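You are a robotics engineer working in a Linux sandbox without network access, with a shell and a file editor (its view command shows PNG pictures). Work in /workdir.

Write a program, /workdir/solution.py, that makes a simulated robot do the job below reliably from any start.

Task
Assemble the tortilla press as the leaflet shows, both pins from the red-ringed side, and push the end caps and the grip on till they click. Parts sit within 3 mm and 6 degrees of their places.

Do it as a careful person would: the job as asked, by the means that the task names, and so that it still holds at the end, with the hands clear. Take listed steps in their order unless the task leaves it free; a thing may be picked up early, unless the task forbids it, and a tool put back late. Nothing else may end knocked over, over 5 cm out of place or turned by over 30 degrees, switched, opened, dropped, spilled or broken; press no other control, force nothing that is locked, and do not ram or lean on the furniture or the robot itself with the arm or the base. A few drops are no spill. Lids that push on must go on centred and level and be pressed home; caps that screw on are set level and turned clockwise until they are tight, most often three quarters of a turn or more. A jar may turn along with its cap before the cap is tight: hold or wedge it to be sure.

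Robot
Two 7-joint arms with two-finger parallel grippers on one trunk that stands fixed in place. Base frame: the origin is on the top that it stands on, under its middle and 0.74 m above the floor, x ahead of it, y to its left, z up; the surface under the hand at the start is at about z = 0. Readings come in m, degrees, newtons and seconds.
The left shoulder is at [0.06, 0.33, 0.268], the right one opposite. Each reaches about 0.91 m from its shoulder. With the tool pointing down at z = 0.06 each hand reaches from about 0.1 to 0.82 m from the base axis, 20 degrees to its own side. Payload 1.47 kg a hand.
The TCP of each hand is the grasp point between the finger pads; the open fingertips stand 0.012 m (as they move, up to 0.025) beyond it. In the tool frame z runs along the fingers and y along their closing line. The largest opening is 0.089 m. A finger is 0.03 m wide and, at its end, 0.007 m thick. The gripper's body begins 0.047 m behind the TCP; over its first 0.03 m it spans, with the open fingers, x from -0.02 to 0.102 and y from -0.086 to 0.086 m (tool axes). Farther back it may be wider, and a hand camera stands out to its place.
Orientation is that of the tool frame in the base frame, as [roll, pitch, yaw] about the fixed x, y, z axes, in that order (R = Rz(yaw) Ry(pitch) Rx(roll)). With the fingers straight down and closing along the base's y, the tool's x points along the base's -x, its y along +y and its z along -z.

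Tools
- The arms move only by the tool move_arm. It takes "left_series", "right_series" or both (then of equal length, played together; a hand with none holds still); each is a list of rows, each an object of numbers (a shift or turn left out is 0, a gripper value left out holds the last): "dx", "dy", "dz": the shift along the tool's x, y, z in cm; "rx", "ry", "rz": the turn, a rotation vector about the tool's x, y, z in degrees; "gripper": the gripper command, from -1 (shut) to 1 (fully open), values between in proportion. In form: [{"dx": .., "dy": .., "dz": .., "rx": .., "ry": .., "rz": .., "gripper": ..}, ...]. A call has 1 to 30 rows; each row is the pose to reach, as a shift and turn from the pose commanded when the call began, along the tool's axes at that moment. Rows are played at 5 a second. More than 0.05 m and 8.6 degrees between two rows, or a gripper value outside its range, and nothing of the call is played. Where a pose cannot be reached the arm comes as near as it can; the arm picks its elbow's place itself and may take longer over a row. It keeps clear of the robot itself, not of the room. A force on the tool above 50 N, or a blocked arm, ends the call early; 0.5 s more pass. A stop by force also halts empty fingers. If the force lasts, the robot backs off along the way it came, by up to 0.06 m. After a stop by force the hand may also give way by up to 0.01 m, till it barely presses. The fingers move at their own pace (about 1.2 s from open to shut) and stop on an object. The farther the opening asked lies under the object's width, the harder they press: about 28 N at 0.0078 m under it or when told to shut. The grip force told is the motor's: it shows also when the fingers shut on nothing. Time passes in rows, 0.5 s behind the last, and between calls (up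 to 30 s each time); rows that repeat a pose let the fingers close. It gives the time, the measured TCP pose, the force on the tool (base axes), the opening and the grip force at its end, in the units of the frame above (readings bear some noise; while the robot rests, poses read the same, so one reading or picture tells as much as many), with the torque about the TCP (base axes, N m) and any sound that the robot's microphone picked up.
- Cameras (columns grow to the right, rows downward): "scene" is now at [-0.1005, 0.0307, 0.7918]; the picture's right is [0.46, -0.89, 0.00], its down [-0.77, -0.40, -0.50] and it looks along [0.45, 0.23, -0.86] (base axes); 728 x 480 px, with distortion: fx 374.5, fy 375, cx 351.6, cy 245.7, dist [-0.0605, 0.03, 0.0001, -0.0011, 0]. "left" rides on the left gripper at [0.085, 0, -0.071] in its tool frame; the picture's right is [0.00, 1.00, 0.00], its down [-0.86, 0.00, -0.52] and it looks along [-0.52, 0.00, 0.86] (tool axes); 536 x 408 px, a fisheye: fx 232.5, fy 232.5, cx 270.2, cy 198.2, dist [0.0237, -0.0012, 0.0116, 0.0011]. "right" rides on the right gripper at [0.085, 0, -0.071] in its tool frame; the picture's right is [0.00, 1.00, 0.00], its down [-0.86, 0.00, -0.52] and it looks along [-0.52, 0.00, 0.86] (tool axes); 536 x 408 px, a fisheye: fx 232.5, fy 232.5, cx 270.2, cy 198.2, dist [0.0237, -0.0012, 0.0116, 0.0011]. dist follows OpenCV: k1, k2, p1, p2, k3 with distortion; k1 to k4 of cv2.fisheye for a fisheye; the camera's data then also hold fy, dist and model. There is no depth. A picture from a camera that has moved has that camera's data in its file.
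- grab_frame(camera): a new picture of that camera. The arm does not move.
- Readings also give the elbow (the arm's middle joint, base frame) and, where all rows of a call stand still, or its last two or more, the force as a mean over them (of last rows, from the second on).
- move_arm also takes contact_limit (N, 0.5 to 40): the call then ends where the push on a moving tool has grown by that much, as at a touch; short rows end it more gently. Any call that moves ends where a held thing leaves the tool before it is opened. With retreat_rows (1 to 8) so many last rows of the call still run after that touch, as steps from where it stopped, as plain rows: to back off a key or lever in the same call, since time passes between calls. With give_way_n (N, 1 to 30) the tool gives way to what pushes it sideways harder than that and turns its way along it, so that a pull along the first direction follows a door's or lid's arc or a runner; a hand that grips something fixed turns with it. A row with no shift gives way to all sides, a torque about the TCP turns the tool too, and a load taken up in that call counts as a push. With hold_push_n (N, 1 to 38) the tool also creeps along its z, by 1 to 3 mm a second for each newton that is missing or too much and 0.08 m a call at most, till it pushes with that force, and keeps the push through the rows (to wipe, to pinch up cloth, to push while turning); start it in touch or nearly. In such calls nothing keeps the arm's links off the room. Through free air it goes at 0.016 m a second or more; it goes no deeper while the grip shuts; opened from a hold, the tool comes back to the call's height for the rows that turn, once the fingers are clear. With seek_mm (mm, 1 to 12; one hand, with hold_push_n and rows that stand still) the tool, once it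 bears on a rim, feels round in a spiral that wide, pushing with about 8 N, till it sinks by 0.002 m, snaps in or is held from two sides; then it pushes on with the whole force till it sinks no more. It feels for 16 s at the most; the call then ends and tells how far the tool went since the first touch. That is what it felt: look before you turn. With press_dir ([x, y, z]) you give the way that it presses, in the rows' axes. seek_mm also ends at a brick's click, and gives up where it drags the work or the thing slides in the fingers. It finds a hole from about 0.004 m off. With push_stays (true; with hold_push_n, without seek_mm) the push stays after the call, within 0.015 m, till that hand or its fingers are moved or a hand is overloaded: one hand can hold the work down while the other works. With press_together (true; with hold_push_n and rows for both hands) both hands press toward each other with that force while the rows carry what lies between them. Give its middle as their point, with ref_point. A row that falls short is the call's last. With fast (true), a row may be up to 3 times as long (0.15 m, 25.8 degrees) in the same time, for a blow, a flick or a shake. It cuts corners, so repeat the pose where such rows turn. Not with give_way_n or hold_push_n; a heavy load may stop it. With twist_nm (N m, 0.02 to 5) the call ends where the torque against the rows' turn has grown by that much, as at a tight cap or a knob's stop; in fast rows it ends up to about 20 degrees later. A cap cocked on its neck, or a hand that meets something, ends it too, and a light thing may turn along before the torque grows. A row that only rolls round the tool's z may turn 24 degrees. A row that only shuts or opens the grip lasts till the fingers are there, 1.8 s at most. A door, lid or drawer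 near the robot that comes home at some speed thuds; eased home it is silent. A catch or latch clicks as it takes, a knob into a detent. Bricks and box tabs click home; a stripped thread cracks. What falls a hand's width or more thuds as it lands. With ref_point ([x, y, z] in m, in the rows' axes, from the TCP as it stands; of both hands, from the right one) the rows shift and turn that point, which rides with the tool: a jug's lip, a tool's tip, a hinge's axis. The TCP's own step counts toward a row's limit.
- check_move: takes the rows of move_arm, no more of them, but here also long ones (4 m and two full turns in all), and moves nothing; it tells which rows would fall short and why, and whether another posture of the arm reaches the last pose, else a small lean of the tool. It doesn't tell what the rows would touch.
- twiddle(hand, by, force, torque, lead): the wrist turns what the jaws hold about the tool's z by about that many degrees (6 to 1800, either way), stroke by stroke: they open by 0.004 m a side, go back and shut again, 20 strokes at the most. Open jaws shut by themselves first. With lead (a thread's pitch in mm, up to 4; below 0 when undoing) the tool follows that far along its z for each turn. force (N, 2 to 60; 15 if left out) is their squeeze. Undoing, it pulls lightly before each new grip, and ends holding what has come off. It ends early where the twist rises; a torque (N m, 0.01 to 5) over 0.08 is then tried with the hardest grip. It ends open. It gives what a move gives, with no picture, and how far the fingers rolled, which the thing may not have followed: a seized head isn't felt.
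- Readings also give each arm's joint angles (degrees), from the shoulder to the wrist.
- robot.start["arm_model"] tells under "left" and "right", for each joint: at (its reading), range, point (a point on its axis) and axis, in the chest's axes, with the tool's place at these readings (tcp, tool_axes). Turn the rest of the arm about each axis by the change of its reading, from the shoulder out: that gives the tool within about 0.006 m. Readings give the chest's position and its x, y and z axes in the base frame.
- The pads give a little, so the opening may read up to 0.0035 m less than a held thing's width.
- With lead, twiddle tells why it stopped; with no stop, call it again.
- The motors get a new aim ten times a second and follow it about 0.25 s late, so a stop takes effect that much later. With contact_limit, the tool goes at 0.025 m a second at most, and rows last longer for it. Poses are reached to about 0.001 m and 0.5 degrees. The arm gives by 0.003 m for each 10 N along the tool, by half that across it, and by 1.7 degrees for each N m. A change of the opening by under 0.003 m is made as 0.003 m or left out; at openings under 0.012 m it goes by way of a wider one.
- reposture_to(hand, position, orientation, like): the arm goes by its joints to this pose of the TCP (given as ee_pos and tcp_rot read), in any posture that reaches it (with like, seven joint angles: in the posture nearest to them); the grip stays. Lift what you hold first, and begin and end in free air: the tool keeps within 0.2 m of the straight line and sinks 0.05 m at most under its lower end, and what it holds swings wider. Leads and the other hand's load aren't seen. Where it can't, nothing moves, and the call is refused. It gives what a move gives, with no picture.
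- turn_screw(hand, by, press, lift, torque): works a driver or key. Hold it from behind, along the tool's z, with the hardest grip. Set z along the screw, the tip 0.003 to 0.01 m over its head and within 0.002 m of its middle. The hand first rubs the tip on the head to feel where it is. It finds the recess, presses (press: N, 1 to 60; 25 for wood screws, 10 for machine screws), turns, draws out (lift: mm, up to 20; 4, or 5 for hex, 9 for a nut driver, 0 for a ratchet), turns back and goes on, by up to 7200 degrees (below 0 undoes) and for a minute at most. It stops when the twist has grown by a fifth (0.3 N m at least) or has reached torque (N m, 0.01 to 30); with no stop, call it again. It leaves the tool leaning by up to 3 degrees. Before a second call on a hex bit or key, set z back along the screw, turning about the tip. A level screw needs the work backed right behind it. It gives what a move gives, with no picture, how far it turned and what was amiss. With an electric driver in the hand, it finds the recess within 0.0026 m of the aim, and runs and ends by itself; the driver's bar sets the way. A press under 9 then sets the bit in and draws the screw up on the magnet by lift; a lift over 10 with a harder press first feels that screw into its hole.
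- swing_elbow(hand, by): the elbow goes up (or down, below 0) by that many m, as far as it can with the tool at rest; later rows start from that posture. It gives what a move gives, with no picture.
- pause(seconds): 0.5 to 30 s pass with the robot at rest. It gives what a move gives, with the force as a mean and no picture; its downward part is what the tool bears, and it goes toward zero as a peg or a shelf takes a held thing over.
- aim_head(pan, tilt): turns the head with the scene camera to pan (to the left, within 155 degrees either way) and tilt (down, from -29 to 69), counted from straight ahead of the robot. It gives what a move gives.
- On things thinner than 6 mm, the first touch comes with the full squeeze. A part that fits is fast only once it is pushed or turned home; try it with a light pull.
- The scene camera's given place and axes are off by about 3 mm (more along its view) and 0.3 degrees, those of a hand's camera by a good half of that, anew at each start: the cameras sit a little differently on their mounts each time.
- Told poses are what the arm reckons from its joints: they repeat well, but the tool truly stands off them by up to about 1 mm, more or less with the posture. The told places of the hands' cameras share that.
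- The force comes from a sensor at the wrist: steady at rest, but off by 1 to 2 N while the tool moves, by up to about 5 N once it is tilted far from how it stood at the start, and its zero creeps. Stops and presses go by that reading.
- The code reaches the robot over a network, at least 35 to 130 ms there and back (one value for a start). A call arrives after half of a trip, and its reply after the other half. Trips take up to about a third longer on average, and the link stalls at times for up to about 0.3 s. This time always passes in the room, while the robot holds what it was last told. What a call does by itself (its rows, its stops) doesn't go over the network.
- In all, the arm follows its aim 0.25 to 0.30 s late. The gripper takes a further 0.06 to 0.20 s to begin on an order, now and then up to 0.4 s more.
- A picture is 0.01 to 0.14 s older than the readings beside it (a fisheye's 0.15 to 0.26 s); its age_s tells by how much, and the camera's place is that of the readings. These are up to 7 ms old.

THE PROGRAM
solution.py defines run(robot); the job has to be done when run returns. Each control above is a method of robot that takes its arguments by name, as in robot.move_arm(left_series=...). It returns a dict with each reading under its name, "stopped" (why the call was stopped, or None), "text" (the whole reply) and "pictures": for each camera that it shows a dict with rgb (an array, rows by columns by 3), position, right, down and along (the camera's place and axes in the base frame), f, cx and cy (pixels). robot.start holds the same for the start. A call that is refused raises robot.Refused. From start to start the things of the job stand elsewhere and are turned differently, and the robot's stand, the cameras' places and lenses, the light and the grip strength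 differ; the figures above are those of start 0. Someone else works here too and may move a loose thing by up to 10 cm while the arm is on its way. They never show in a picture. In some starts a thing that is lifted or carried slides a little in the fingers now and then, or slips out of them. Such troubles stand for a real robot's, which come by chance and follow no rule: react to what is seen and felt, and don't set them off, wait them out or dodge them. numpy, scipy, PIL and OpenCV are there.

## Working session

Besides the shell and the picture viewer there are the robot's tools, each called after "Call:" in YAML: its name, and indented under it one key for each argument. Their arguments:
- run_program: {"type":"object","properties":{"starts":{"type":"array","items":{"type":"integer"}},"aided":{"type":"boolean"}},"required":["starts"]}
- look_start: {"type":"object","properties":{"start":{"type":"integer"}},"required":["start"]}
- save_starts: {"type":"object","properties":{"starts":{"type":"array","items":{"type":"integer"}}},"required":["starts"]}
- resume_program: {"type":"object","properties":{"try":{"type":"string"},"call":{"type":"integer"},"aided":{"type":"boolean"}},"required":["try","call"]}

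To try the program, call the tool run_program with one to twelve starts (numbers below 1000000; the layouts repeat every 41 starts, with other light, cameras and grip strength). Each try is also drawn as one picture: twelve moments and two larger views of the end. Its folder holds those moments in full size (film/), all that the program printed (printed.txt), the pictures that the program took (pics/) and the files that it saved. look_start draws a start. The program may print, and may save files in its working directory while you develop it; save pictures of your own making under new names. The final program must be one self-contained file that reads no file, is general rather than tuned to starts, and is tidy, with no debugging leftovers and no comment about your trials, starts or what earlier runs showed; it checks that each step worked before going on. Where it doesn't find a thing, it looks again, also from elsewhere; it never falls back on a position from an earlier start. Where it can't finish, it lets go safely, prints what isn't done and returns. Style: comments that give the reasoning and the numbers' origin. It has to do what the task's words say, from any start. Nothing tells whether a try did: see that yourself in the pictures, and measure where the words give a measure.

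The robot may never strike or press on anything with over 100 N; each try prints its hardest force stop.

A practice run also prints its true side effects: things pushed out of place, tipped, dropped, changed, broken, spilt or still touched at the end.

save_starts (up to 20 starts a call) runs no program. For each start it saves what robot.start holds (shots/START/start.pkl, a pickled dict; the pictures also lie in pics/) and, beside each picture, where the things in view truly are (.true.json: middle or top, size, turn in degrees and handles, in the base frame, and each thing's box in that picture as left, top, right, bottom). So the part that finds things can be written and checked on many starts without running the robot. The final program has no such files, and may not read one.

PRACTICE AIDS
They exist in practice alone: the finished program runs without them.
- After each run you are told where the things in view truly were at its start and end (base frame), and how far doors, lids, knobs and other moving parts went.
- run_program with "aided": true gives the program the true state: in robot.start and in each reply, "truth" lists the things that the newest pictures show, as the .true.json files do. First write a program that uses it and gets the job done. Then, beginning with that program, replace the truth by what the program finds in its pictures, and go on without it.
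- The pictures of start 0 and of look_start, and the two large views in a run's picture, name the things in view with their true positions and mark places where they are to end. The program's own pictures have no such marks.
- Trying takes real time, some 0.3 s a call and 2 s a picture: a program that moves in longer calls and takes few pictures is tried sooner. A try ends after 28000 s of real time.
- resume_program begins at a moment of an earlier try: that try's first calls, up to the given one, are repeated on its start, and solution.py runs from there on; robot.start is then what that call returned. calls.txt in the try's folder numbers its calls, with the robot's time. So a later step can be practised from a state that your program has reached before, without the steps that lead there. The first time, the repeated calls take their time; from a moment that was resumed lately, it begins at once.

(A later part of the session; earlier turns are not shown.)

```bash
cd /workdir && cat src/j_sight.py
```

```text
# ----------------------------------------------------------------------------
# Looking: finding the things, and measuring them again before each use
# ----------------------------------------------------------------------------

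# The share of a thing's edges that must show where they should: to find it, and to know it again.
# Plain parts show nearly all of theirs; on the base, metal often stands against metal.
FOUND = {BASES: 0.45, PLATES: 0.6, LINERS: 0.75, LEVERS: 0.6, GRIPS: 0.75, PINS: 0.6, CAPS: 0.75}
KNOWN = {BASES: 0.45, PLATES: 0.6, LINERS: 0.7, LEVERS: 0.4, GRIPS: 0.7, PINS: 0.6, CAPS: 0.78}


class Sight:
    def __init__(self, link, room, arms):
        self.link, self.room, self.arms = link, room, arms
        self.mounts = {side: np.eye(4) for side in arms}
        self.finger_views = {side: [] for side in arms}

    def look(self, camera):
        """A picture with its camera's true place, and with the robot's own body masked out.
        Its `near` twin is for what the hand holds, which nothing but that hand can hide."""
        data = self.link.call("grab_frame", camera=camera)["pictures"][camera]
        picture = Picture(data)
        if camera in self.arms:
            self.arms[camera].pose = picture.frame @ inv(CAMERA)
            self.calibrate(self.arms[camera], data)
            picture.frame = picture.frame @ self.mounts[camera]
            picture.cover(apply(self.arms[camera].pose, piece) for piece in hand_outline(self.arms[camera].opening))
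        picture.near = copy.copy(picture)
        for arm in self.arms.values():
            middles, radii = arm.posture.balls()
            first = -6 if arm.side == camera else 0
            picture.cover_balls(middles[0, first:], radii[first:])
            picture.cover(apply(shift(*SHOULDER[arm.side][:2]), solid.corners) for solid in COLUMN.solids)
        picture.cover(solid.corners for solid in POLE.solids)
        return picture

    def calibrate(self, arm, data):
        """The cameras sit up to 3 mm off on their mounts. The open fingers show by how much."""
        views, nominal = self.finger_views[arm.side], pose(CAMERA[:3, 3])
        if arm.opening > OPEN - 0.5 * MM and len(views) < 5:
            views.append(Picture(data, CAMERA))
            seen = Fit(FINGER_EDGES, nominal, views, (2, 2, 2, 0.17, 0.17, 0.17), 16).pose
            self.mounts[arm.side] = inv(CAMERA) @ nominal @ inv(seen) @ CAMERA

    def look_round(self):
        pictures = []
        for pan in (-45, 0, 45):
            self.link.call("aim_head", pan=pan, tilt=60)
            pictures.append(self.look("scene"))
        return pictures

    def view(self, points, normal, height):
        """Takes a hand that holds nothing large to where it sees the most of a face at these points, and looks."""
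        options, aim = [], points.mean(0) * (1, 1, 0) + height * UP
        offsets = np.linspace(-1, 1, 5) * (0.08 + height)
        poses = np.array([upright(aim + (x, y, 0), yaw) for x in offsets for y in offsets for yaw in range(0, 360, 30)])
        for side, arm in self.arms.items():
            if arm.gripping and (arm.load is None or arm.load.kind in (LINERS, PLATES)):
                continue
            lens, posture, gain = copy.copy(self.finger_views[side][0]), Posture(side, poses), []
            lens.cover(hand_outline(OPEN))
            for T in poses:
                lens.frame = T @ CAMERA
                shown = lens.shows(lens.project(points), border=40) & ~POLE.hides(lens.frame[:3, 3], points)
                gain.append(np.mean(np.sqrt(lens.density(points, normal)) * shown))
            cost = (self.room.strain(side, poses, OPEN) + np.abs(posture.roll - arm.posture.roll[0]) / 400
                    + np.linalg.norm(poses[:, :3, 3] - arm.pose[:3, 3], axis=1) - 25 * (height + 0.07) * np.array(gain))
            if arm.other.gripping:
                cost += 2
                cost[apart(posture.balls(), arm.other.posture.balls())[:, 0] < 0.04] = np.inf
            options += [(c, side, T) for c, T, g in zip(cost, poses, gain) if np.isfinite(c) and g > 0]
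        for _ in range(4):
            if not options:
                break
            _, side, T = min(options, key=lambda option: option[0])
            with contextlib.suppress(Mishap):
                self.arms[side].go(T, None if self.arms[side].gripping else OPEN)
                return self.look(side)
            options = [option for option in options if option[1] != side or gap(option[2], T)[0] > 0.02]
        return None

    def fill_in(self, pictures, sought=None):
        """Adds the hands' views of those stretches of the table that the pictures miss or show too small:
        of the wide ones, or, for a thing that is still sought, of every nook."""
        room, table = self.room, self.room.table
        points = Plan([], table.frame, table.half, 0.01).points
        wanted = np.min([np.linalg.norm((points - s)[..., :2], axis=-1) for s in SHOULDER.values()], 0) < 0.75
        if sought:
            screens = self.screens([sought])
            wanted &= room.distance(points, [sought]) > 0.01
        else:
            screens = [(LEAFLET, room.leaflet.pose)]
            wanted &= room.distance(points, room.parts + [room.base, room.rest]) > 0.03
            wanted &= apply(inv(room.leaflet.pose), points)[..., 1] < 0
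        for _ in range(8 if sought else 5):
            # A cap needs some 6 pixels across to be noticed.
            wanted &= Plan(pictures, table.frame, table.half, 0.01, screens).density < 0.08
            if not ndimage.binary_erosion(wanted, np.ones((1, 1) if sought else (3, 3))).any():
                break
            unseen = ndimage.gaussian_filter(wanted.astype(float), 5) * wanted
            near = wanted & (np.linalg.norm(points - points.reshape(-1, 3)[unseen.argmax()], axis=-1) < 0.15)
            pictures = pictures + list(filter(None, [self.view(points[near][::3], UP, 0.2)]))
            wanted &= ~near
        return pictures

    def survey(self):
        room = self.room
        pictures = [self.look(side) for side in self.arms] + self.look_round()
        room.table = Table(pictures)
        room.leaflet.put(find_leaflet(pictures, room.table).pose)
        room.table.face(room.leaflet.pose)
        missing = self.search([room.base] + room.parts, self.fill_in(pictures))
        for thing in missing:
            self.find(thing)
        self.place_rest()

    def place_rest(self):
        """The rest, wood on wood, hardly shows. It stands under the shafts of the two pins, 59 mm apart."""
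        a, b = (part for part in self.room.parts if part.kind is PINS)
        if a.carrier is b.carrier is None and abs(np.linalg.norm(a.middle - b.middle) - 0.059) < 0.01:
            yaw = heading(a.middle - b.middle) + 90
            yaw += 180 * (abs(wrap(yaw - yaw_of(a.pose + b.pose))) > 90)
            self.room.rest.put(flat(*(a.middle + b.middle)[:2] / 2, yaw) @ pose(-PINS.middle))

    def screens(self, but):
        return [(t.shape, t.pose) for t in self.room.things if t not in but and t is not self.room.rest]

    def search(self, things, pictures, around=None):
        """Looks for things all over the table, or within 0.14 m of a point. Gives those not found."""
        room, missing = self.room, list(things)
        frame, half = room.table.frame, room.table.half + 0.05
        if around is not None:
            frame, half = shift(*around[:2]), (0.3, 0.3)
        # The large things go first, to be masked out for the small ones. The three discs look alike
        # from afar, so each disc goes to the thing whose edges it fits best.
        for kinds in ((BASES, PLATES, LINERS), (LEVERS,), (GRIPS,), (PINS,), (CAPS,)):
            offers, unknown = [], missing + [t for t in room.parts if t.carrier in missing]
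            for kind in kinds:
                if any(thing.kind is kind for thing in missing):
                    plan = Plan(pictures, frame @ shift(z=kind.level), half, screens=self.screens(unknown))
                    allowed = np.minimum(room.table.inside(plan.points),
                                         LEAFLET.distance(apply(inv(room.leaflet.pose), plan.points), 0.05)) > 0.02
                    if around is not None:
                        allowed &= np.linalg.norm((plan.points - around)[..., :2], axis=-1) < 0.14
                    offers += self.offers(kind, plan, allowed, pictures, self.screens(missing))
            taken = []
            for _, kind, T in sorted(offers, key=lambda offer: -offer[0]):
                thing = next((t for t in missing if t.kind is kind), None)
                if thing and all(np.linalg.norm(apply(T, kind.middle) - t.middle) > 0.6 * t.kind.size for t in taken):
                    thing.put(T)
                    thing.inspected = kind in (LINERS, PLATES)
                    missing.remove(thing)
                    taken.append(thing)
        return missing

    def stances(self, kind, spot):
        """One view hardly tells a pin's height. It is on the rest, unless that is known to stand elsewhere."""
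        rest = self.room.rest
        if kind is PINS and (rest.offset is None or np.linalg.norm(
                np.abs(apply(inv(rest.pose), spot))[:2] - (0.008, 0.029)) < 0.02):
            return [1]
        return range(len(kind.stances))

    def offers(self, kind, plan, allowed, pictures, screens):
        """Fits at the likeliest places. The footprint of a pin's head or a cap doesn't tell its direction. A pin's
        head fits either way round, so the amount of its matching edges decides, not their share."""
        all_round = {PINS: range(0, 360, 8), CAPS: range(0, 360, 30)}.get(kind)
        for score, x, y, yaws in plan.matches(kind.shape, kind.middle, kind.colour, allowed, 3, 360 if all_round else 6):
            if score > 0.25:
                poses = [kind.lying(x, y, yaw, stance) for stance in self.stances(kind, (x, y, 0))
                         for yaw in all_round or [*yaws[:3], yaws[0] + 180]]
                best = max(pictures, key=lambda p: Edges(p, kind.shape, poses[0], 1, screens).weight.sum())
                fit = max((Fit(kind.shape, T, [best], (6, 6, 0, 0, 0, 10), 8, screens, level(T @ pose(kind.middle)))
                           for T in poses), key=lambda fit: (fit.score - 0.3) * (fit.count if kind is PINS else 1))
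                if fit.score > FOUND[kind]:
                    yield score * fit.score, kind, fit.pose

    def find(self, thing, picture=None):
        """Finds a thing that isn't where it was: nearby first, then anywhere, from all sides."""
        thing.inspected = False
        if thing.offset is not None:
            around = thing.middle
            if picture and not self.search([thing], [picture], around):
                return
            picture = self.view(around + 0.06 * ring("z", (0, 0, 0), 0, 1, 8), UP, 0.2)
            if picture and not self.search([thing], [picture], around):
                return
        pictures = self.fill_in(self.look_round())
        if self.search([thing], pictures) and self.search([thing], self.fill_in(pictures, thing)):
            raise Mishap(f"the {thing.name} is nowhere to be seen")

    def track(self, thing, picture, tight, loose, pivot=None, guesses=(), doubt=1):
        """Measures a thing again. It is taken to be within `tight` of its last pose, unless it fits clearly
        better within `loose`: one view can't tell all freedoms apart. Guesses (pose, reach, the gain that they
        need) are tried if both fit badly, or if that pose was a rough one. Tells whether the thing is there,
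        or None if too little of its place shows or a poor score exceeds `doubt`."""
        screens, known = self.screens([thing]), KNOWN[thing.kind]
        pivot = level(thing.pose @ pose(thing.kind.middle)) if pivot is None else pivot
        # Looking far for edges, a faint one may be taken over by a strong neighbour.
        near, far = (Fit(thing.shape, thing.pose, [picture], tight, reach, screens, pivot) for reach in (2, 6))
        best = far if far.score > near.score + 0.03 else near
        if best.count < 12:
            return None
        for T, reach, gain in itertools.chain([(thing.pose, 16, 0.05)], guesses):
            fit = Fit(thing.shape, T, [picture], loose, reach, screens, pivot)
            if fit.score > best.score + gain and fit.count > 0.5 * best.count:
                best = fit
            if best.score > known + 0.15 and thing.inspected:
                break
        if best.score > known:
            thing.put(self.endwise(picture, best.pose, screens) if thing.kind is LEVERS else best.pose, thing.carrier)
            return True
        return None if best.score > doubt else False

    def endwise(self, picture, T, screens):
        """The lever's long edges fit anywhere along it, and the gleam on its eye can pass for the bar's end.
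        So it is slid along with only the edges across it counting. To move it takes 2.5 more of their samples."""
        def evidence(slid):
            edges = Edges(picture, LEVER, slid, 2, screens)
            crosswise = edges.weight * (np.abs(LEVER.tangents[edges.index, 1]) < 0.7)
            return crosswise @ (np.minimum(edges.pull(slid, 0.9)[2], 1) - 0.3)

        shifts = np.arange(-24, 25) * 0.75 * MM
        found = np.array([evidence(T @ shift(0, by)) for by in shifts])
        return T @ shift(0, shifts[found.argmax()]) if found.max() > found[22:27].max() + 2.5 else T

    def track_base(self, picture):
        """Once the plate hides most of the base, what lies on it helps to find it again."""
        base = self.room.base
        riders = self.room.press[1:]

        def guesses():
            yield Fit(BASE, base.pose, [picture], (8, 8, 0, 0, 0, 4), 16, self.screens(self.room.press),
                      riders=[(part.shape, part.offset) for part in riders]).pose, 8, 0.05
            for x, y, yaw in itertools.product((0, -0.006, 0.006), (0, -0.006, 0.006), (0, -2.5, 2.5)):
                yield base.pose @ flat(x, y, yaw), 4, 0.05

        # A plate held over it shades the few edges that still show. A base that has moved scores under 0.2.
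        shaded = any(arm.load and arm.load.kind is PLATES for arm in self.arms.values())
        found = self.track(base, picture, (1.5, 1.5, 0.3, 0, 0, 0.5), (8, 8, 0.3, 0, 0, 4), guesses=guesses(),
                           doubt=0.3 if shaded else 1)
        # It stands on the table; its measured height only takes up the camera's own error.
        base.put(flat(*base.pose[:2, 3], yaw_of(base.pose), np.clip(base.pose[2, 3], -0.8 * MM, 0.8 * MM)))
        return found

    def track_load(self, arm, picture):
        """The jaws centre a part and square it, but between them its weight may make it sink and tip.
        A pin's or a cap's tipping hardly shows from above, so it is only believed on strong evidence."""
        part = arm.load
        pads = level(arm.pose @ shift(z=fingertip(arm.opening) - 0.008))
        guesses = ((pads @ shift(z=-sunk * MM) @ turn("y", tipped) @ inv(pads) @ part.pose, 8, 0.1)
                   for tipped in ([0] if part.kind is CAPS else (0, 7, -7, 14, -14, 22, -22, 32)) for sunk in (0, 6, 12))
        # Flat flanks lie truer in the pads than a picture can tell.
        askew = 0 if part.kind in (PLATES, LINERS) else 0.5
        return self.track(part, picture.near, (0.4, 0.3, 0.7, 0, 0.5, askew),
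                          (1, 0.5, 6, 0, 1.5 if part.kind in (PINS, CAPS) else 6, 2 * askew), pads, guesses)

    def hole(self, picture, T):
        """How much darker the middle of the end face at T is than its rim; None if it doesn't show."""
        inner, outer = (apply(T, np.vstack([ring("x", (0, 0, 0), 0, r, 12) for r in radii]) * MM)
                        for radii in ((1, 2.5), (7, 8)))
        if T[:3, 0] @ unit(picture.frame[:3, 3] - T[:3, 3]) < 0.35 or not picture.shows(picture.project(outer)).all():
            return None
        inner, outer = (np.median(picture.sample(picture.tones, picture.project(p))[:, 0]) for p in (inner, outer))
        return 1 - (inner + 3) / (outer + 3)

    def roundness(self, picture, T):
        """How much the tone varies across the lever where its spigot would be: on the flat bar it doesn't."""
        points = [[(x, y, 5.5) for x in range(-3, 4)] for y in range(-222, -181, 5)]
        tones = picture.sample(picture.tones, picture.project(apply(T, np.array(points) * MM)))
        return np.median(np.linalg.norm(tones.std(1), axis=-1)) / (tones[..., 0].mean() + 20)

    def open_end(self, part, picture):
        """Caps and the grip are alike at both ends but for the hole, and a cap is about as long as it is thick.
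        So each end is looked at in turn, till the hole shows: its middle is 0.4 to 0.8 darker than its rim."""
        def refit(T):
            return Fit(part.shape, T, [picture], (2, 2, 0, 0, 0, 4), 8, self.screens([part])).pose

        ends = [refit(part.kind.turned(part.pose, a)) for a in ((0, 180, 90, 270) if part.kind is CAPS else (0, 180))]
        darkness = [self.hole(picture, T) for T in ends]
        for k, T in enumerate(ends):
            if darkness[k] is None and max(d or 0 for d in darkness) < 0.45:
                picture = self.view(T[None, :3, 3], T[:3, 0], 0.07)
                if picture:
                    ends[k] = refit(T)
                    darkness[k] = self.hole(picture, ends[k])
        return ends[int(np.argmax([0.25 if d is None else d for d in darkness]))]

    def inspect(self, part):
        """A close look, which also tells which end is which."""
        for _ in range(3):
            picture = self.view(apply(part.pose, part.shape.hull), UP, 0.06 + 0.4 * np.ptp(part.shape.hull, axis=0).max())
            before = part.middle
            if picture is None or self.search([part], [picture], before):
                self.find(part)
                picture = None
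            elif np.linalg.norm(part.middle - before) < 0.03:
                break
        if picture and part.kind in (CAPS, GRIPS):
            part.put(self.open_end(part, picture))
        elif picture and part.kind is LEVERS:
            part.put(max((part.pose, LEVERS.turned(part.pose, 180)), key=lambda T: self.roundness(picture, T)))
        elif picture and part.kind is BASES:
            self.track_base(picture)
        elif part.kind is PINS:
            self.place_rest()
        part.inspected = True

    def review(self, spot):
        """Where a hand has met something, the things within its girth and a move's 10 cm are in doubt."""
        for thing in [self.room.base] + self.room.parts:
            if thing.carrier is None and thing.offset is not None:
                if thing.shape.distance(apply(inv(thing.pose), spot[None]), 0)[0] < 0.18:
                    thing.inspected = False
                    if thing.kind is not BASES:
                        self.inspect(thing)
```

```bash
cd /workdir && cat src/h_arm.py
```

```text
# ----------------------------------------------------------------------------
# Moving the arms
# ----------------------------------------------------------------------------

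class Link:
    """The robot's calls and its latest readings."""

    def __init__(self, robot):
        self.robot, self.readings, self.heard = robot, dict(robot.start), ""

    def call(self, name, **arguments):
        try:
            reply = getattr(self.robot, name)(**arguments)
        except self.robot.Refused as refusal:
            raise Mishap(f"{name} was refused: {refusal}") from None
        self.readings.update(reply)
        self.heard += reply.get("heard") or ""
        return reply


class Arm:
    """One arm. Rows count from the commanded pose, which is carried along in `pose`: readings are
    noisier than the arm's moves, so they only take over where a move didn't end as asked."""

    def __init__(self, link, room, side):
        self.link, self.room, self.side = link, room, side
        # The other arm; what this one holds; where its last slide began; where it last met something unforeseen.
        self.other = self.load = self.way_out = self.met = None
        self.gripping = False
        self.pose = self.measured

    def reading(self, name):
        return self.link.readings[f"{self.side}_{name}"]

    @property
    def measured(self):
        return pose(self.reading("ee_pos"), Rotation.from_euler("xyz", self.reading("tcp_rot"), True).as_matrix())

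    @property
    def opening(self):
        return self.reading("opening")

    @property
    def push(self):
        return float(np.linalg.norm(self.reading("wrist_force")))

    @property
    def posture(self):
        return Posture(self.side, self.pose, self.opening, self.reading("elbow"))

    def rows(self, poses, opening=None):
        rows = []
        for D in inv(self.pose) @ np.array(poses):
            values = np.r_[100 * D[:3, 3], np.degrees(rotvec(D))].tolist()
            rows.append(dict(zip(("dx", "dy", "dz", "rx", "ry", "rz"), values)))
            if opening is not None:
                rows[-1]["gripper"] = float(np.clip(2 * opening / OPEN - 1, -1, 1))
        return {f"{self.side}_series": rows}

    def follow(self, poses, opening=None, **options):
        """Plays the poses and tells whether the tool got to the last one."""
        for k in range(0, len(poses), 30):
            batch = poses[k:k + 30]
            reply = self.link.call("move_arm", **self.rows(batch, opening), **options)
            # Under load the arm gives by up to 0.6 mm and 0.1 degrees for each newton.
            distance, angle = gap(self.measured, batch[-1])
            arrived = not reply["stopped"] and distance < 0.006 + 0.6 * MM * self.push and angle < 3 + 0.1 * self.push
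            self.pose = batch[-1] if arrived else self.measured
            if self.load and self.opening < self.load.kind.width - 5 * MM:
                part, self.load, self.gripping = self.load, None, False
                part.put(part.kind.lying(*part.middle[:2], yaw_of(part.pose)))
                part.inspected = False
                raise Mishap(f"the {part.name} slipped out of the fingers")
            if not arrived:
                if not reply["stopped"]:
                    self.room.missed[self.side].append(poses[-1])
                return False
        return True

    def line(self, goal, step=0.02, **options):
        """Straight to the goal. Its repeat lets the arm, which lags, come to rest before a picture."""
        return self.follow(steps(self.pose, goal, step) + [goal], **options)

    def descend(self, goal, force):
        """Level to above the goal, then down to it, unless something is in the way."""
        above = moved(goal, max(self.pose[2, 3] - goal[2, 3] - 0.005, 0) * UP)
        poses = steps(self.pose, above, 0.005) + steps(above, goal, 0.005) + [goal]
        if self.follow(poses, contact_limit=force) or gap(self.pose, goal)[0] < 0.0025:
            return True
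        self.met = self.pose[:3, 3]
        return False

    def lift(self, height):
        return self.line(moved(self.pose, height * UP))

    def draw_back(self):
        """Back to where a slide began. Tells whether the load came along freely."""
        start, self.way_out = self.way_out, None
        return start is None or self.line(start, 0.004, contact_limit=10)

    def ease(self):
        """Gives way to what the hand pushes against, so that the arm doesn't spring when it lets go."""
        for _ in range(3):
            if self.push > 3:
                self.line(moved(self.pose, 0.5 * MM * np.array(self.reading("wrist_force"))), 0.004)

    def grip(self):
        self.follow([self.pose], 0)
        self.follow([self.pose])
        self.gripping = True
        return self.opening

    def release(self, opening):
        if self.load:
            self.load.put(self.load.pose)
        self.load, self.gripping, self.way_out = None, False, None
        self.follow([self.pose], opening)

    def polar(self, T, roll):
        """Radius, bearing and height from the arm's foot, and twist, lean and tilt. Moving evenly in these
        goes round the foot and winds the last joint the way that it can."""
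        tilt, lean, yaw = Rotation.from_matrix((T @ turn("x", 180))[:3, :3]).as_euler("xyz", True)
        out = T[:2, 3] - SHOULDER[self.side][:2]
        return np.array([np.hypot(*out), heading(out), T[2, 3], roll + wrap(yaw - heading(out) - roll), lean, tilt])

    def unpolar(self, radius, bearing, z, twist, lean=0, tilt=0):
        return flat(*SHOULDER[self.side][:2], bearing, z) @ upright((radius, 0, 0), twist, lean) @ turn("x", tilt)

    def detours(self, a, b):
        """Pairs of stations between two poses (as in `polar`): at several heights and radii, then at random."""
        for rise, radius in itertools.product((None, 0, 0.04, 0.09, 0.15, 0.22), (None, 0.32, 0.45)):
            ups = [a.copy(), b.copy()]
            for up in ups:
                up[2] = up[2] if rise is None else max(a[2], b[2]) + rise
                if radius:
                    up[0], up[4] = radius, up[4] if self.load else 0
            yield ups
        chance = np.random.default_rng(0)
        while True:
            ups = a + np.sort(chance.random((2, 6)), 0) * (b - a)
            ups[:, 0], ups[:, 2] = chance.uniform(0.2, 0.55, 2), max(a[2], b[2]) + chance.uniform(0, 0.2, 2)
            yield list(ups + chance.normal(0, (0, 10, 0, 20, 10, 0), (2, 6)))

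    def route(self, goal, openings, avoid):
        """The shortest of some ways to the goal that keep their distance. They are checked every half row."""
        a = self.polar(self.pose, self.reading("joint angles")[6] * (1 if self.side == "left" else -1))
        b = self.polar(goal, Posture(self.side, goal).roll[0])
        if abs(a[3] + wrap(b[3] - a[3])) < 188:
            b[3] = a[3] + wrap(b[3] - a[3])
        best, poses = np.inf, None
        for tried, ups in enumerate(itertools.islice(self.detours(a, b), 300)):
            if tried >= 18 and best < 100 + tried / 3:
                break
            way = [self.pose]
            for p, q in zip([a] + ups, ups + [b]):
                d = q - p
                length = np.linalg.norm((d[0], np.radians(d[1]) * max(p[0], q[0]), d[2]))
                count = 2 * int(np.ceil(max(length / 0.035, np.linalg.norm((d[1] + d[3], d[4], d[5])) / 7.5)))
                way += [self.unpolar(*(p + d * (k + 1) / count)) for k in range(count)]
            if len(way) / 2 < best:
                cost = len(way) / 2 + self.risk(way, openings, avoid)
                if cost < best:
                    best, poses = cost, way[2::2] + [goal]
        if poses is None:
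            self.room.missed[self.side].append(goal)
            raise Mishap(f"the {self.side} arm has no free way")
        return poses

    def risk(self, way, openings, avoid):
        """A way should keep 25 mm off everything and 10 mm inside the reach, except near its ends."""
        postures = [Posture(self.side, way, opening) for opening in openings]
        free = np.min([self.room.clearance(posture, load=self.load) for posture in postures], 0)
        if avoid:
            free = np.minimum(free, apart(postures[-1].balls(), self.other.posture.balls())[:, 0] - 0.02)
        risk, grown = 0, 0.005 * np.arange(len(way))
        for margin, wanted in ((free, 0.025), (postures[0].slack(), 0.01)):
            eased = np.minimum(margin[0] + grown, margin[-1] + grown[::-1])
            if (margin < np.minimum(eased - 0.012, 0.002)).any():
                return np.inf
            lacking = np.maximum(np.minimum(eased, wanted) - margin, 0)
            risk += 2500 * lacking.max() + 50 * lacking.sum()
        return risk

    def go(self, goal, opening=None, then=()):
        """Through free air to the goal. The other arm steps aside, also for the poses to come."""
        with contextlib.suppress(Mishap):
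            self.unwind()
        # The fingers move on the way: open, they reach wider, and half shut, they reach lower.
        least, most = sorted((self.opening, opening or self.opening))
        poses = self.route(goal, np.linspace(least, most, 1 + round((most - least) / 0.025)), self.other.gripping)
        swept = Posture(self.side, poses[::2] + [goal] + list(then), most).balls()
        if not self.other.gripping and apart(swept, self.other.posture.balls()).min() < 0.05:
            self.other.retire(swept, (0.26, 0.36), (0.16, 0.28))
        self.travel(poses, opening)

    def travel(self, poses, opening=None):
        arrived = self.follow(poses, opening)
        # In free air the sensor shows up to 5 N of error, and the plate's 5 N of weight.
        if self.link.readings["stopped"] or self.push > (13 if self.load else 8):
            self.met = self.pose[:3, 3]
            raise Mishap(f"the {self.side} hand met something on its way")
        if not arrived:
            raise Mishap(f"the {self.side} hand didn't get where it should")
        # Turning the hand swings the elbow out, where the planning doesn't expect it.
        natural = Posture(self.side, self.pose)
        sunk = natural.elbow[0, 2] - self.reading("elbow")[2]
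        if sunk > 0.04 and abs(natural.roll[0]) < 160:
            self.link.call("swing_elbow", hand=self.side, by=float(sunk))

    def retire(self, swept, radii, heights):
        """Goes to a free place nearby, at one of the radii and heights, away from what the other arm sweeps."""
        twist, outward = np.clip(self.posture.roll[0], -90, 90), np.sign(SHOULDER[self.side][1])
        # Farther inward than 60 degrees, the hand would be shut in behind the camera's pole.
        places = np.array([self.unpolar(radius, outward * bearing, z, twist)
                           for radius in radii for bearing in range(-60, 136, 15) for z in heights])
        free = apart(Posture(self.side, places, self.opening).balls(), swept).min(1)
        cost = (self.room.strain(self.side, places, self.opening) + 10 * ramp(free, 0.1)
                + np.linalg.norm(places[:, :3, 3] - self.pose[:3, 3], axis=1))
        for k in np.argsort(cost)[:min(12, np.isfinite(cost).sum())]:
            with contextlib.suppress(Mishap):
                return self.travel(self.route(places[k], [self.opening], True))
        raise Mishap(f"the {self.side} arm can't make way")

    def unwind(self):
        """While the upper arm stands upright, joints 1 and 3 may turn against each other, and end up half
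        a turn off, near their ends. There (389 mm out, 160 mm up) they can be turned back with the hand still."""
        if abs(self.reading("joint angles")[2]) > 100 and not self.gripping:
            self.retire(self.other.posture.balls(), [0.389], [0.16])
            self.link.call("swing_elbow", hand=self.side, by=0.2)
            first, _, third, *others = self.reading("joint angles")
            self.link.call("reposture_to", hand=self.side, position=self.reading("ee_pos"),
                           orientation=self.reading("tcp_rot"), like=[wrap(first + third), 0, 0, *others])
            self.pose = self.measured
```

```bash
cd /workdir && cat src/c_parts.py && head -30 src/a_geom.py && cat tools/rep.py tools/t3.py
```

```text
# ----------------------------------------------------------------------------
# The parts (mm, measured by fitting these shapes to close pictures)
# The press's frame: origin on the table under the dish's middle, x to the red rings,
# y to the tall ears. Pins, caps and the grip have their x along their axis.
# ----------------------------------------------------------------------------

HINGE = (0, -115, 38)       # middle of the plate's hinge
PIVOT = (0, 115, 61)        # middle of the lever's hinge


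def mouths(centre, faces, radius):
    return [e for x, side in faces for e in mark(ring("x", centre, x, radius, 16), (side, 0, 0), True)]


def base_shape():
    solids = [lathe("z", (0, 0, 0), [(15.5, 88), (25.5, 88)], "metal", 72),
              box((-22, 22), (-124.8, 124.8), (11.5, 22), "metal")]
    arc = np.radians(np.linspace(12, 348, 60))
    marks = mark(np.c_[80.2 * np.cos(arc), 80.2 * np.sin(arc), np.full(60, 25.5)], (0, 0, 1))
    for centre, inner in ((HINGE, 13), (PIVOT, 7)):
        _, y, z = centre
        solids += [lathe("x", centre, [(-22, 9.7), (-21, 10.7), (-inner - 1, 10.7), (-inner, 9.7)], "metal"),
                   lathe("x", centre, [(inner, 9.7), (inner + 1, 10.7), (19, 10.7)], "metal"),
                   lathe("x", centre, [(19, 10.6), (21.7, 10.6), (22.7, 9.6)], "red")]
        solids += [box((s * inner, s * 22), (y - 9.7, y + 9.7), (22, z - 4.6), "metal") for s in (1, -1)]
        marks += mouths(centre, ((22.7, 1), (-22, -1), (inner, -1), (-inner, 1)), 6)
    return Shape(solids, marks, 2.0)


BASE = base_shape()
LINER = Shape([lathe("z", (0, 0, 0), [(0, 79.6), (3, 79.6)], "white", 72),
               box((70, 93), (-13, 13), (0, 3), "white"),
               box((92.3, 112.1), (-12.8, 12.8), (0, 20.5), "white")], (), 2.0)
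PLATE = Shape([lathe("z", (0, 0, 0), [(0, 83.8), (4, 83.8)], "metal", 72),
               box((-7, 7), (-44.4, 59.3), (4, 25), "metal"),
               box((-11.3, 11.3), (-109, -70.2), (2.5, 14.6), "metal"),
               lathe("x", (0, -114.6, 11.5), [(-11.3, 8.6), (-10.3, 9.6), (10.3, 9.6), (11.3, 8.6)], "metal")],
              (), 2.0)
# The bar's end at the eye is the one crisp edge across the lever, so it counts three times.
LEVER = Shape([box((-5.7, 5.7), (-173.8, -5.3), (-7.5, 7.5), "metal"),
               lathe("x", (0, 0, 0), [(-5.7, 7.4), (-4.9, 8.2), (4.9, 8.2), (5.7, 7.4)], "bright"),
               lathe("y", (0, 0, 0), [(-234, 3.5), (-229.5, 5.5), (-173.8, 5.5)], "metal")],
              mouths((0, 0, 0), ((5.7, 1), (-5.7, -1)), 5) + 2 * mark([(-5, -5.3, 7.5), (5, -5.3, 7.5)], UP), 2.0)
PIN = Shape([lathe("x", (0, 0, 0), [(0, 10), (16, 10), (17, 9)], "red"),
             lathe("x", (0, 0, 0), [(-60, 1.2), (-54, 3.7), (0, 3.7)], "bright")], (), 1.5)
CAP = Shape([lathe("x", (0, 0, 0), [(-18, 8.2), (-16, 10.2), (0, 10.2)], "black", 24, False)], (), 1.0)
GRIP = Shape([lathe("x", (0, 0, 0), [(-74.8, 7.3), (-68.5, 11.2), (0, 11.2)], "black", 24, False)], (), 1.5)

# The leaflet leans back on a stand; its origin is under its middle, with y pointing away from its face.
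LEAFLET = Shape([Solid([[(x, -94, 0), (x, 96.5, 0), (x, 58, 265), (x, 54, 265)] for x in (-210, 210)], "white")],
                (), 6.0)
import contextlib
import copy
import functools
import itertools

import cv2
import numpy as np
from scipy import ndimage
from scipy.spatial.transform import Rotation

MM = 0.001
UP = np.array([0.0, 0.0, 1.0])


# ----------------------------------------------------------------------------
# Poses (4 x 4 matrices; metres and degrees)
# ----------------------------------------------------------------------------

def pose(p=(0, 0, 0), rot=None):
    T = np.eye(4)
    T[:3, 3] = p
    if rot is not None:
        T[:3, :3] = rot
    return T


def shift(x=0.0, y=0.0, z=0.0):
    return pose((x, y, z))



def rep(p,a,b):
    p='/workdir/src/'+p.removesuffix('.py')+'.py' if '/' not in p else p
    t=open(p).read(); assert t.count(a)==1,(p,a[:60],t.count(a)); open(p,'w').write(t.replace(a,b))

def between(p,a,b,new):
    p='/workdir/src/'+p.removesuffix('.py')+'.py' if '/' not in p else p
    t=open(p).read(); assert t.count(a)==1,(p,a,t.count(a)); i=t.index(a); j=t.index(b,i) if b else len(t); open(p,'w').write(t[:i]+new+t[j:])
import sys; sys.path.insert(0,'/workdir/tools')
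from offline import *
def lean(G): return int(round(np.degrees(np.arccos(-G[2,2]))))
def do(room,pl,part,seat):
    w=pl.direct(part,seat); h=pl.holds(part); txt=''
    if not w or w[0][0]>2.5:
        r=pl.lay_aside(part,seat,h[:6]) if h else None
        if r and (not w or r[0]+1<w[0][0]):
            txt=f'T{r[1][0]}{lean(r[2])}>'; part.put(r[3]); w=pl.direct(part,seat)
    txt=f'{part.name}:'+txt+(f'{w[0][1][0]}{lean(w[0][2])}({w[0][0]:.1f})' if w else 'FAIL'+('seat' if h else 'pick'))
    part.put(room.base.pose@seat.pose,room.base); return txt
for s in map(int,sys.argv[1:]):
    t=time.time()
    try: room=true_room(s,np.random.default_rng(s))
    except IndexError: print(s,'missing truth'); continue
    if any(p.offset is None for p in room.parts): print(s,'missing truth'); continue
    pl=Planner(room); li,pa,le,gr,p1,p2,c1,c2=room.parts
    out=[do(room,pl,li,LINER_SEAT),do(room,pl,pa,PLATE_SEAT)]
    B=room.base.pose; way=pl.work_place()
    if way:
        room.base.put(way[2][-1]); out.append(f'TOW{way[0][0]} {np.round((room.base.pose-B)[:2,3]*100)} {wrap(yaw_of(room.base.pose)-yaw_of(B)):.0f}')
    for part,seat in((p1,PIN_SEATS[0]),(c1,CAP_SEATS[0]),(le,LEVER_SEAT),(p2,PIN_SEATS[1]),(c2,CAP_SEATS[1]),(gr,GRIP_SEAT)): out.append(do(room,pl,part,seat))
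    out.append('sq %.1f %.1f'%tuple(min(pl.working(side,q,OPEN).min() for side in SHOULDER) for q in SQUEEZES))
    print(s,B[:2,3].round(2),' '.join(out),f'{time.time()-t:.0f}s',flush=True)
```

```bash
cd /workdir && cat src/i_plan.py && cat src/b_solids.py
```

```text
# ----------------------------------------------------------------------------
# Planning: which hand and grasp for each step, and where the press has to stand for them
# ----------------------------------------------------------------------------

HOVER = 0.05 * UP       # above a grasp: the fingertips are then clear of all loose parts


class Seat:
    """Where a part belongs in the press's frame, and where it stands off before it goes in (mm)."""

    def __init__(self, kind, place, stand_off, yaw=0):
        self.kind, self.pose = kind, pose(np.array(place) * MM) @ turn("z", yaw)
        self.stand_off = np.array(stand_off) * MM
        # It arrives with its underside at 85 mm, clear of the tall ears' 72 mm.
        self.arrival = self.stand_off + UP * (0.085 - self.pose[2, 3] - self.stand_off[2] - kind.shape.low[2])

    def at(self, T):
        """The same seat, aimed for a little otherwise."""
        seat = copy.copy(self)
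        seat.pose = T
        return seat

    def outward(self, press):
        return press[:3, :3] @ self.stand_off

    def holds(self, part):
        """Whether the part is in the seat, with a margin for the measuring to the 3 mm and 6 degrees allowed."""
        off = apply(part.offset, self.kind.middle) - apply(self.pose, self.kind.middle)
        return np.hypot(*off[:2]) < 2.3 * MM and gap(part.offset, self.pose)[1] < 4

    def way(self, press):
        return np.array([press @ moved(self.pose, by) for by in (self.arrival, self.stand_off, 0 * UP, HOVER)])


LINER_SEAT = Seat(LINERS, (0, 0, 24), (0, 0, 10))
PLATE_SEAT = Seat(PLATES, (0, 0, 28), (0, 0, 26))
LEVER_SEAT = Seat(LEVERS, (0, 115, 62), (0, 0, 24))
GRIP_SEAT = Seat(GRIPS, (0, -59, 62), (0, -68, 0), 90)
PIN_SEATS = [Seat(PINS, np.add(hinge, (22.7, 0, 0.3)), (68, 0, 0)) for hinge in (HINGE, PIVOT)]
CAP_SEATS = [Seat(CAPS, np.add(hinge, (-23, 0, 0)), (-22, 0, 0)) for hinge in (HINGE, PIVOT)]
SEATS = [LINER_SEAT, PLATE_SEAT, LEVER_SEAT, GRIP_SEAT] + PIN_SEATS + CAP_SEATS

# Tool poses in the press's frame: the wide open jaws over a pin's head and its cap; the jaws on
# a tall ear, to hold the press; the jaws on the far tongue, to draw it along.
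SQUEEZES = [grasps(hinge, [90, -90], (0, 12, -12, 24, -24), 9, 83) for hinge in (HINGE, PIVOT)]
HOLDS = [G for x in (26, -26) for G in grasps(np.add(PIVOT, (x, 0, 0)), [0, 180], (0, 12, -12, 24), 8, 21)]
TOWS = grasps((0, 112, 19), [90, -90], [0], 7, 44)
HOLD_OPENING, TOW_OPENING = 0.035, 0.062


def leaning(poses):
    """A cost for the fingers' lean: upright grasps have the most pad on the part."""
    return 4 * (1 + np.asarray(poses)[..., 2, 2])


class Planner:
    def __init__(self, room):
        self.room = room

    def picking(self, side, part, grasps, places):
        """The cost of gripping the part, per place where it might lie and per grasp."""
        poses = np.reshape(places, (-1, 1, 4, 4)) @ np.array(grasps)
        strain = self.room.strain(side, [poses, pose(HOVER) @ poses], part.kind.opening,
                                  [part, self.room.rest] + (self.room.press if part.carrier else []))
        return strain.max(0) + leaning(grasps)

    def seating(self, side, seat):
        """The cost of bringing a part to its seat, per fitting grasp."""
        poses = seat.way(self.room.base.pose)[:, None] @ np.array(seat.kind.fitting)
        cost = self.room.strain(side, poses, seat.kind.opening, self.room.press).max(0)
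        if seat is GRIP_SEAT and np.isfinite(cost).any():
            cost += self.holding(side, poses[2]).min(1)
        return cost

    def working(self, side, tools, opening):
        """The cost of each of the tool poses at the press."""
        poses = self.room.base.pose @ np.array(tools)
        return self.room.strain(side, [poses, pose(HOVER) @ poses], opening, self.room.press).max(0) + leaning(tools)

    def holding(self, side, poses):
        """The cost of each hold for the other hand, per pose of this one."""
        other = OTHER[side]
        free = apart(Posture(side, poses, GRIPS.opening).balls(),
                     Posture(other, self.room.base.pose @ np.array(HOLDS), HOLD_OPENING).balls()) - 0.03
        return self.working(other, HOLDS, HOLD_OPENING) + np.where(free > 0, ramp(free, 0.04), np.inf)

    def direct(self, part, seat):
        """The ways to take the part straight to its seat, as (cost, side, grasp), the best first."""
        ways = []
        for side in SHOULDER:
            costs = self.picking(side, part, part.kind.fitting, part.pose)[0] + self.seating(side, seat)
            ways += [(cost, side, G) for cost, G in zip(costs, part.kind.fitting) if np.isfinite(cost)]
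        return sorted(ways, key=lambda way: way[0])

    def spots(self, part):
        """Free places on the table for the part, the nearest first."""
        table = self.room.table
        places = np.array([table.frame @ part.kind.lying(x, y, yaw)
                           for x in np.arange(-table.half[0], table.half[0], 0.05)
                           for y in np.arange(-table.half[1], table.half[1], 0.05) for yaw in range(0, 360, 45)])
        places = places[np.argsort(np.linalg.norm(places[:, :2, 3] - part.pose[:2, 3], axis=1))]
        for batch in np.array_split(places, 20):
            hulls = part.shape.hull @ batch[:, :3, :3].transpose(0, 2, 1) + batch[:, None, :3, 3]
            free = batch[self.room.distance(hulls, [part]).min(1) > 0.035]
            if len(free):
                yield free

    def resting_place(self, side, part):
        """Where to put the load down: where it came from, or else nearby."""
        G = [inv(part.offset)]
        if part.home is not None and self.picking(side, part, G, pose(0.004 * UP) @ part.home).min() < 4:
            return part.home
        for places in self.spots(part):
            costs = self.picking(side, part, G, pose(0.006 * UP) @ places)[:, 0]
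            if costs.min() < leaning(part.offset) + 0.5:
                return places[costs.argmin()]
        raise Mishap(f"there is no room to lay the {part.name} down")

    def lay_aside(self, part, seat, holds):
        """Where to lay the part with one of the holds (cost, side, grasp), so that it can go
        straight to its seat from there. Gives (cost, side, grasp, place), or None."""
        seating, best = {side: self.seating(side, seat) for side in SHOULDER}, (np.inf,)
        for rank, places in enumerate(self.spots(part)):
            if best[0] < 0.1 * rank + min(hold[0] for hold in holds) + min(map(min, seating.values())) + 0.2:
                break
            onward = np.min([(self.picking(side, part, part.kind.fitting, places) + seating[side]).min(1)
                             for side in SHOULDER], 0)
            places, onward = places[np.isfinite(onward)], onward[np.isfinite(onward)]
            for cost, side, G in holds if len(places) else ():
                costs = cost + 0.1 * rank + onward + self.picking(side, part, [G], places)[:, 0]
                if costs.min() < best[0]:
                    best = costs.min(), side, G, places[costs.argmin()]
        return best if np.isfinite(best[0]) else None

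    def handover(self, side, part):
        """A free spot over which the other hand can take the lever by its other flanks, both hands leaning
        by 45 degrees. Gives the two tool poses and the lever's pose as the other hand has it."""
        G, other, opening = inv(part.offset), OTHER[side], part.kind.opening
        # The fingers are 30 mm wide; they keep 25 or 35 mm apart on the bar.
        y = apply(G, 0.02 * UP)[1] / MM
        takes = [H for by in (55, 65) for H in grasps((0, y - by if y > -100 else y + by, 0), [90, -90], [0], 5, 12)]
        best = (np.inf,)
        for places in self.spots(part):
            for roll, H, height in itertools.product((45, -45), takes, (0.1, 0.16)):
                held, taken = (pose(height * UP) @ places @ turn("y", angle) for angle in (-roll, roll))
                costs = self.room.strain(side, held @ G, opening) + self.room.strain(
                    other, [taken @ H, taken @ H @ shift(z=-0.05)], opening).max(0)
                for k in np.argsort(costs)[:3]:
                    giving, taking = held[k] @ G, taken[k] @ H
                    if costs[k] < best[0] and apart(Posture(side, giving, opening).balls(),
                                                    Posture(other, taking, opening).balls()) > 0.01:
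                        best = costs[k], giving, taking, taken[k]
            if best[0] < 0.5:
                break
        if not np.isfinite(best[0]):
            raise Mishap("the hands can't meet to turn the lever")
        return best[1:]

    def holds(self, part):
        """All the ways to lift the part, as (cost, side, grasp), the best first."""
        ways = [(cost, side, G) for side in SHOULDER
                for cost, G in zip(self.picking(side, part, part.kind.grasps, part.pose)[0], part.kind.grasps)]
        return sorted((way for way in ways if np.isfinite(way[0])), key=lambda way: way[0])

    def remaining(self, place, pickings, limit):
        """The cost of the steps from the first pin on, with the press at that place."""
        room, total = self.room, 0
        with room.supposing():
            room.base.put(place)
            for k in (4, 6, 2, 5, 7, 3):
                part, seat = room.parts[k], SEATS[k]
                total += min((self.seating(side, seat) + pickings[part, side]).min() for side in SHOULDER)
                part.put(place @ seat.pose, room.base)
                if part.kind is CAPS:
                    total += min(self.working(side, SQUEEZES[k - 6], OPEN).min() for side in SHOULDER)
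                if total > limit:
                    return np.inf
        return total

    def work_place(self):
        """If the arms can't do the rest well where the press stands: the side, the tool pose
        on the press and the press's poses on the way to a better place. Else None."""
        start = self.room.base.pose
        # A part that can't go straight to its seat has to be laid down between. A pin could roll away then.
        pickings = {(part, side): np.minimum(self.picking(side, part, part.kind.fitting, part.pose)[0],
                                             4 if part.kind is PINS else 0.5)
                    for part in self.room.parts[2:] for side in SHOULDER}
        best, way = self.remaining(start, pickings, np.inf), None
        moves = [(2 + 6 * np.hypot(x, y) + abs(yaw) / 60, moved(start @ turn("z", yaw), (x, y, 0)))
                 for x in np.arange(-0.2, 0.21, 0.04) for y in np.arange(-0.28, 0.29, 0.04)
                 for yaw in range(-90, 91, 15)]
        for cost, goal in sorted(moves, key=lambda move: move[0]):
            if cost >= best:
                break
            if not self.stands_free([goal]):
                continue
            cost += self.remaining(goal, pickings, best - cost)
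            if cost < best:
                strain, *tow = self.tow(goal)
                if cost + strain < best:
                    best, way = cost + strain, tow
        return way

    def stands_free(self, places):
        hull = np.vstack([apply(inv(self.room.base.pose) @ t.pose, t.shape.hull[::2]) for t in self.room.press])
        return self.room.distance(np.array([apply(T, hull) for T in places]), self.room.press).min() > 0.012

    def tow(self, goal):
        """Drawn by its far tongue, the press turns about a point 40 mm to the other side of its middle,
        like a cart. So it is turned, moved along its y and turned again; the jaws then bear no twist."""
        base, start, axle = self.room.base, self.room.base.pose, shift(0, -0.04, 0)
        a, b = start @ axle, goal @ axle
        course = wrap(2 * (heading(b[:2, 3] - a[:2, 3]) - heading(a[:2, 1]))) / 2 if gap(a, b)[0] > 0.01 else 0
        stations = [a, a @ turn("z", course), pose(b[:3, 3], (a @ turn("z", course))[:3, :3]), b]
        places = [start] + [T @ inv(axle) for A, B in zip(stations, stations[1:]) for T in steps(A, B, 0.01, 4)]
        best = np.inf, None, None, places
        if self.stands_free(places[3::2]):
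            for side, G in itertools.product(SHOULDER, TOWS):
                poses = np.array(places) @ G
                with self.room.supposing():
                    base.put(shift(0, 0, -1))
                    cost = self.room.strain(side, [poses, pose(HOVER) @ poses], TOW_OPENING).max()
                if cost < best[0] and np.ptp(Posture(side, poses).roll) < 180:
                    best = cost, side, G, places
        return best


# ----------------------------------------------------------------------------
# Shapes: each thing is a set of convex solids, with sample points on their edges
# ----------------------------------------------------------------------------

class Solid:
    """A convex solid spanned by rings of corners (mm), all of equal count."""

    def __init__(self, rings, tone, creases=True):
        rings = np.asarray(rings, float) * MM
        count, sides = rings.shape[:2]
        self.tone, self.corners = tone, rings.reshape(-1, 3)
        self.middle = self.corners.mean(0)
        self.radius = np.linalg.norm(self.corners - self.middle, axis=1).max()
        ahead = np.roll(rings, -1, axis=1)

        def outward(normal, point):
            return unit(normal) * np.sign(np.sum(normal * (point - self.middle), -1, keepdims=True))

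        wall = outward(np.cross(ahead[:-1] - rings[:-1], rings[1:] - rings[:-1]), rings[:-1])
        ends = [outward(np.cross(r[1] - r[0], r[2] - r[1]), r[0]) for r in (rings[0], rings[-1])]
        self.normals = np.vstack([wall.reshape(-1, 3), ends])
        self.offsets = np.sum(self.normals * np.vstack([rings[:-1].reshape(-1, 3), rings[0, 0], rings[-1, 0]]), 1)
        faces = np.concatenate([np.tile(ends[0], (1, sides, 1)), wall, np.tile(ends[1], (1, sides, 1))])
        edges = [(rings[k, i], ahead[k, i], faces[k, i], faces[k + 1, i]) for k in range(count) for i in range(sides)]
        edges += [(rings[k, i], rings[k + 1, i], wall[k, i - 1], wall[k, i])
                  for k in range(count - 1) for i in range(sides)]
        # Faces that meet at under 60 degrees show no edge of their own, only an outline.
        self.edges = [(a, b, m, n, creases and m @ n < 0.5) for a, b, m, n in edges]


def box(xs, ys, zs, tone, creases=True):
    return Solid([[(xs[0], ys[0], z), (xs[1], ys[0], z), (xs[1], ys[1], z), (xs[0], ys[1], z)] for z in zs],
                 tone, creases)


def ring(axis, centre, place, radius, sides):
    angle = (np.arange(sides) + 0.5) * 2 * np.pi / sides
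    k = "xyz".index(axis)
    points = np.tile(np.asarray(centre, float), (sides, 1))
    points[:, k] += place
    points[:, (k + 1) % 3] += radius * np.cos(angle)
    points[:, (k + 2) % 3] += radius * np.sin(angle)
    return points


def lathe(axis, centre, profile, tone, sides=24, creases=True):
    """A solid of revolution; profile lists (place along the axis, radius)."""
    return Solid([ring(axis, centre, s, r, sides) for s, r in profile], tone, creases)


def mark(points, normal, closed=False):
    """Edges along points (mm) on a face with that normal: a recess, a hole's mouth."""
    points, normal = np.asarray(points, float) * MM, unit(normal)
    return [(a, b, normal, normal, True) for a, b in zip(points if closed else points[:-1], np.roll(points, -1, 0))]


class Shape:
    def __init__(self, solids, marks=(), spacing=1.5):
        self.solids = solids
        rows = []
        for k, edges in enumerate([solid.edges for solid in solids] + [marks]):
            for a, b, m, n, crease in edges:
                length = np.linalg.norm(b - a)
                count = max(1, int(round(length / (spacing * MM))))
                rows += [(*(a + (b - a) * (i + 0.5) / count), *((b - a) / length), *m, *n, crease, k, length / count)
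                         for i in range(count)]
        rows = np.array(rows)
        # Edges that lie on or inside another solid of the same thing can't be seen.
        seen = np.ones(len(rows), bool)
        for k, solid in enumerate(solids):
            outside = (rows[:, :3] @ solid.normals.T - solid.offsets).max(1) > 0.1 * MM
            seen &= outside | (rows[:, 13] == k) | (rows[:, 13] == len(solids))
        rows = rows[seen]
        self.points, self.tangents, self.left, self.right = (rows[:, i:i + 3] for i in (0, 3, 6, 9))
        self.crease, self.owner, self.length = rows[:, 12] > 0, rows[:, 13].astype(int), rows[:, 14]
        # On bright round steel the highlight has a stronger border than the outline, which misleads.
        self.trust = np.array([0.3 if solid.tone == "bright" else 1 for solid in solids] + [1])[self.owner]
        self.corners = np.vstack([s.corners for s in solids] or [self.points])
        self.low, self.high = self.corners.min(0), self.corners.max(0)
        # A thinner set of points, one in each cell of 12 mm, stands for the shape when it is carried.
        self.hull = self.points[np.unique(np.round(self.points / (12 * MM)), axis=0, return_index=True)[1]]

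    def distance(self, points, within):
        """How far the points are from the shape at least; close to the truth if less than `within`."""
        result = np.linalg.norm(points - np.clip(points, self.low, self.high), axis=-1)
        near = result < within
        if near.any():
            faces = np.min([(points[near] @ s.normals.T - s.offsets).max(1) for s in self.solids], 0)
            result[near] = np.where(faces < 0, faces, np.maximum(faces, result[near]))
        return result

    def hides(self, eye, points, skin=0.2 * MM):
        """Which points the shape hides from the eye (all in the shape's frame)."""
        hidden = np.zeros(len(points), bool)
        rays = points - eye
        for solid in self.solids:
            share = np.clip(rays @ (solid.middle - eye) / np.sum(rays * rays, 1), 0, 1)
            near = np.flatnonzero(np.linalg.norm(eye + share[:, None] * rays - solid.middle, axis=1) < solid.radius)
            if len(near):
                slope = rays[near] @ solid.normals.T
                room = solid.offsets - skin - solid.normals @ eye
                cross = room / np.where(np.abs(slope) < 1e-12, 1e-12, slope)
                enter = np.where(slope < 0, cross, 0).max(1)
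                leave = np.where(slope >= 0, cross, 1).min(1)
                hidden[near[enter < np.minimum(leave, 1)]] = True
        return hidden

    def edges_from(self, eye):
        """The edge samples that show from the eye, and which of them are outline."""
        to_eye = eye - self.points
        left, right = np.sum(self.left * to_eye, 1) > 0, np.sum(self.right * to_eye, 1) > 0
        index = np.flatnonzero((left != right) | (self.crease & left))
        index = index[~self.hides(eye, self.points[index])]
        return index, (left != right)[index]
```

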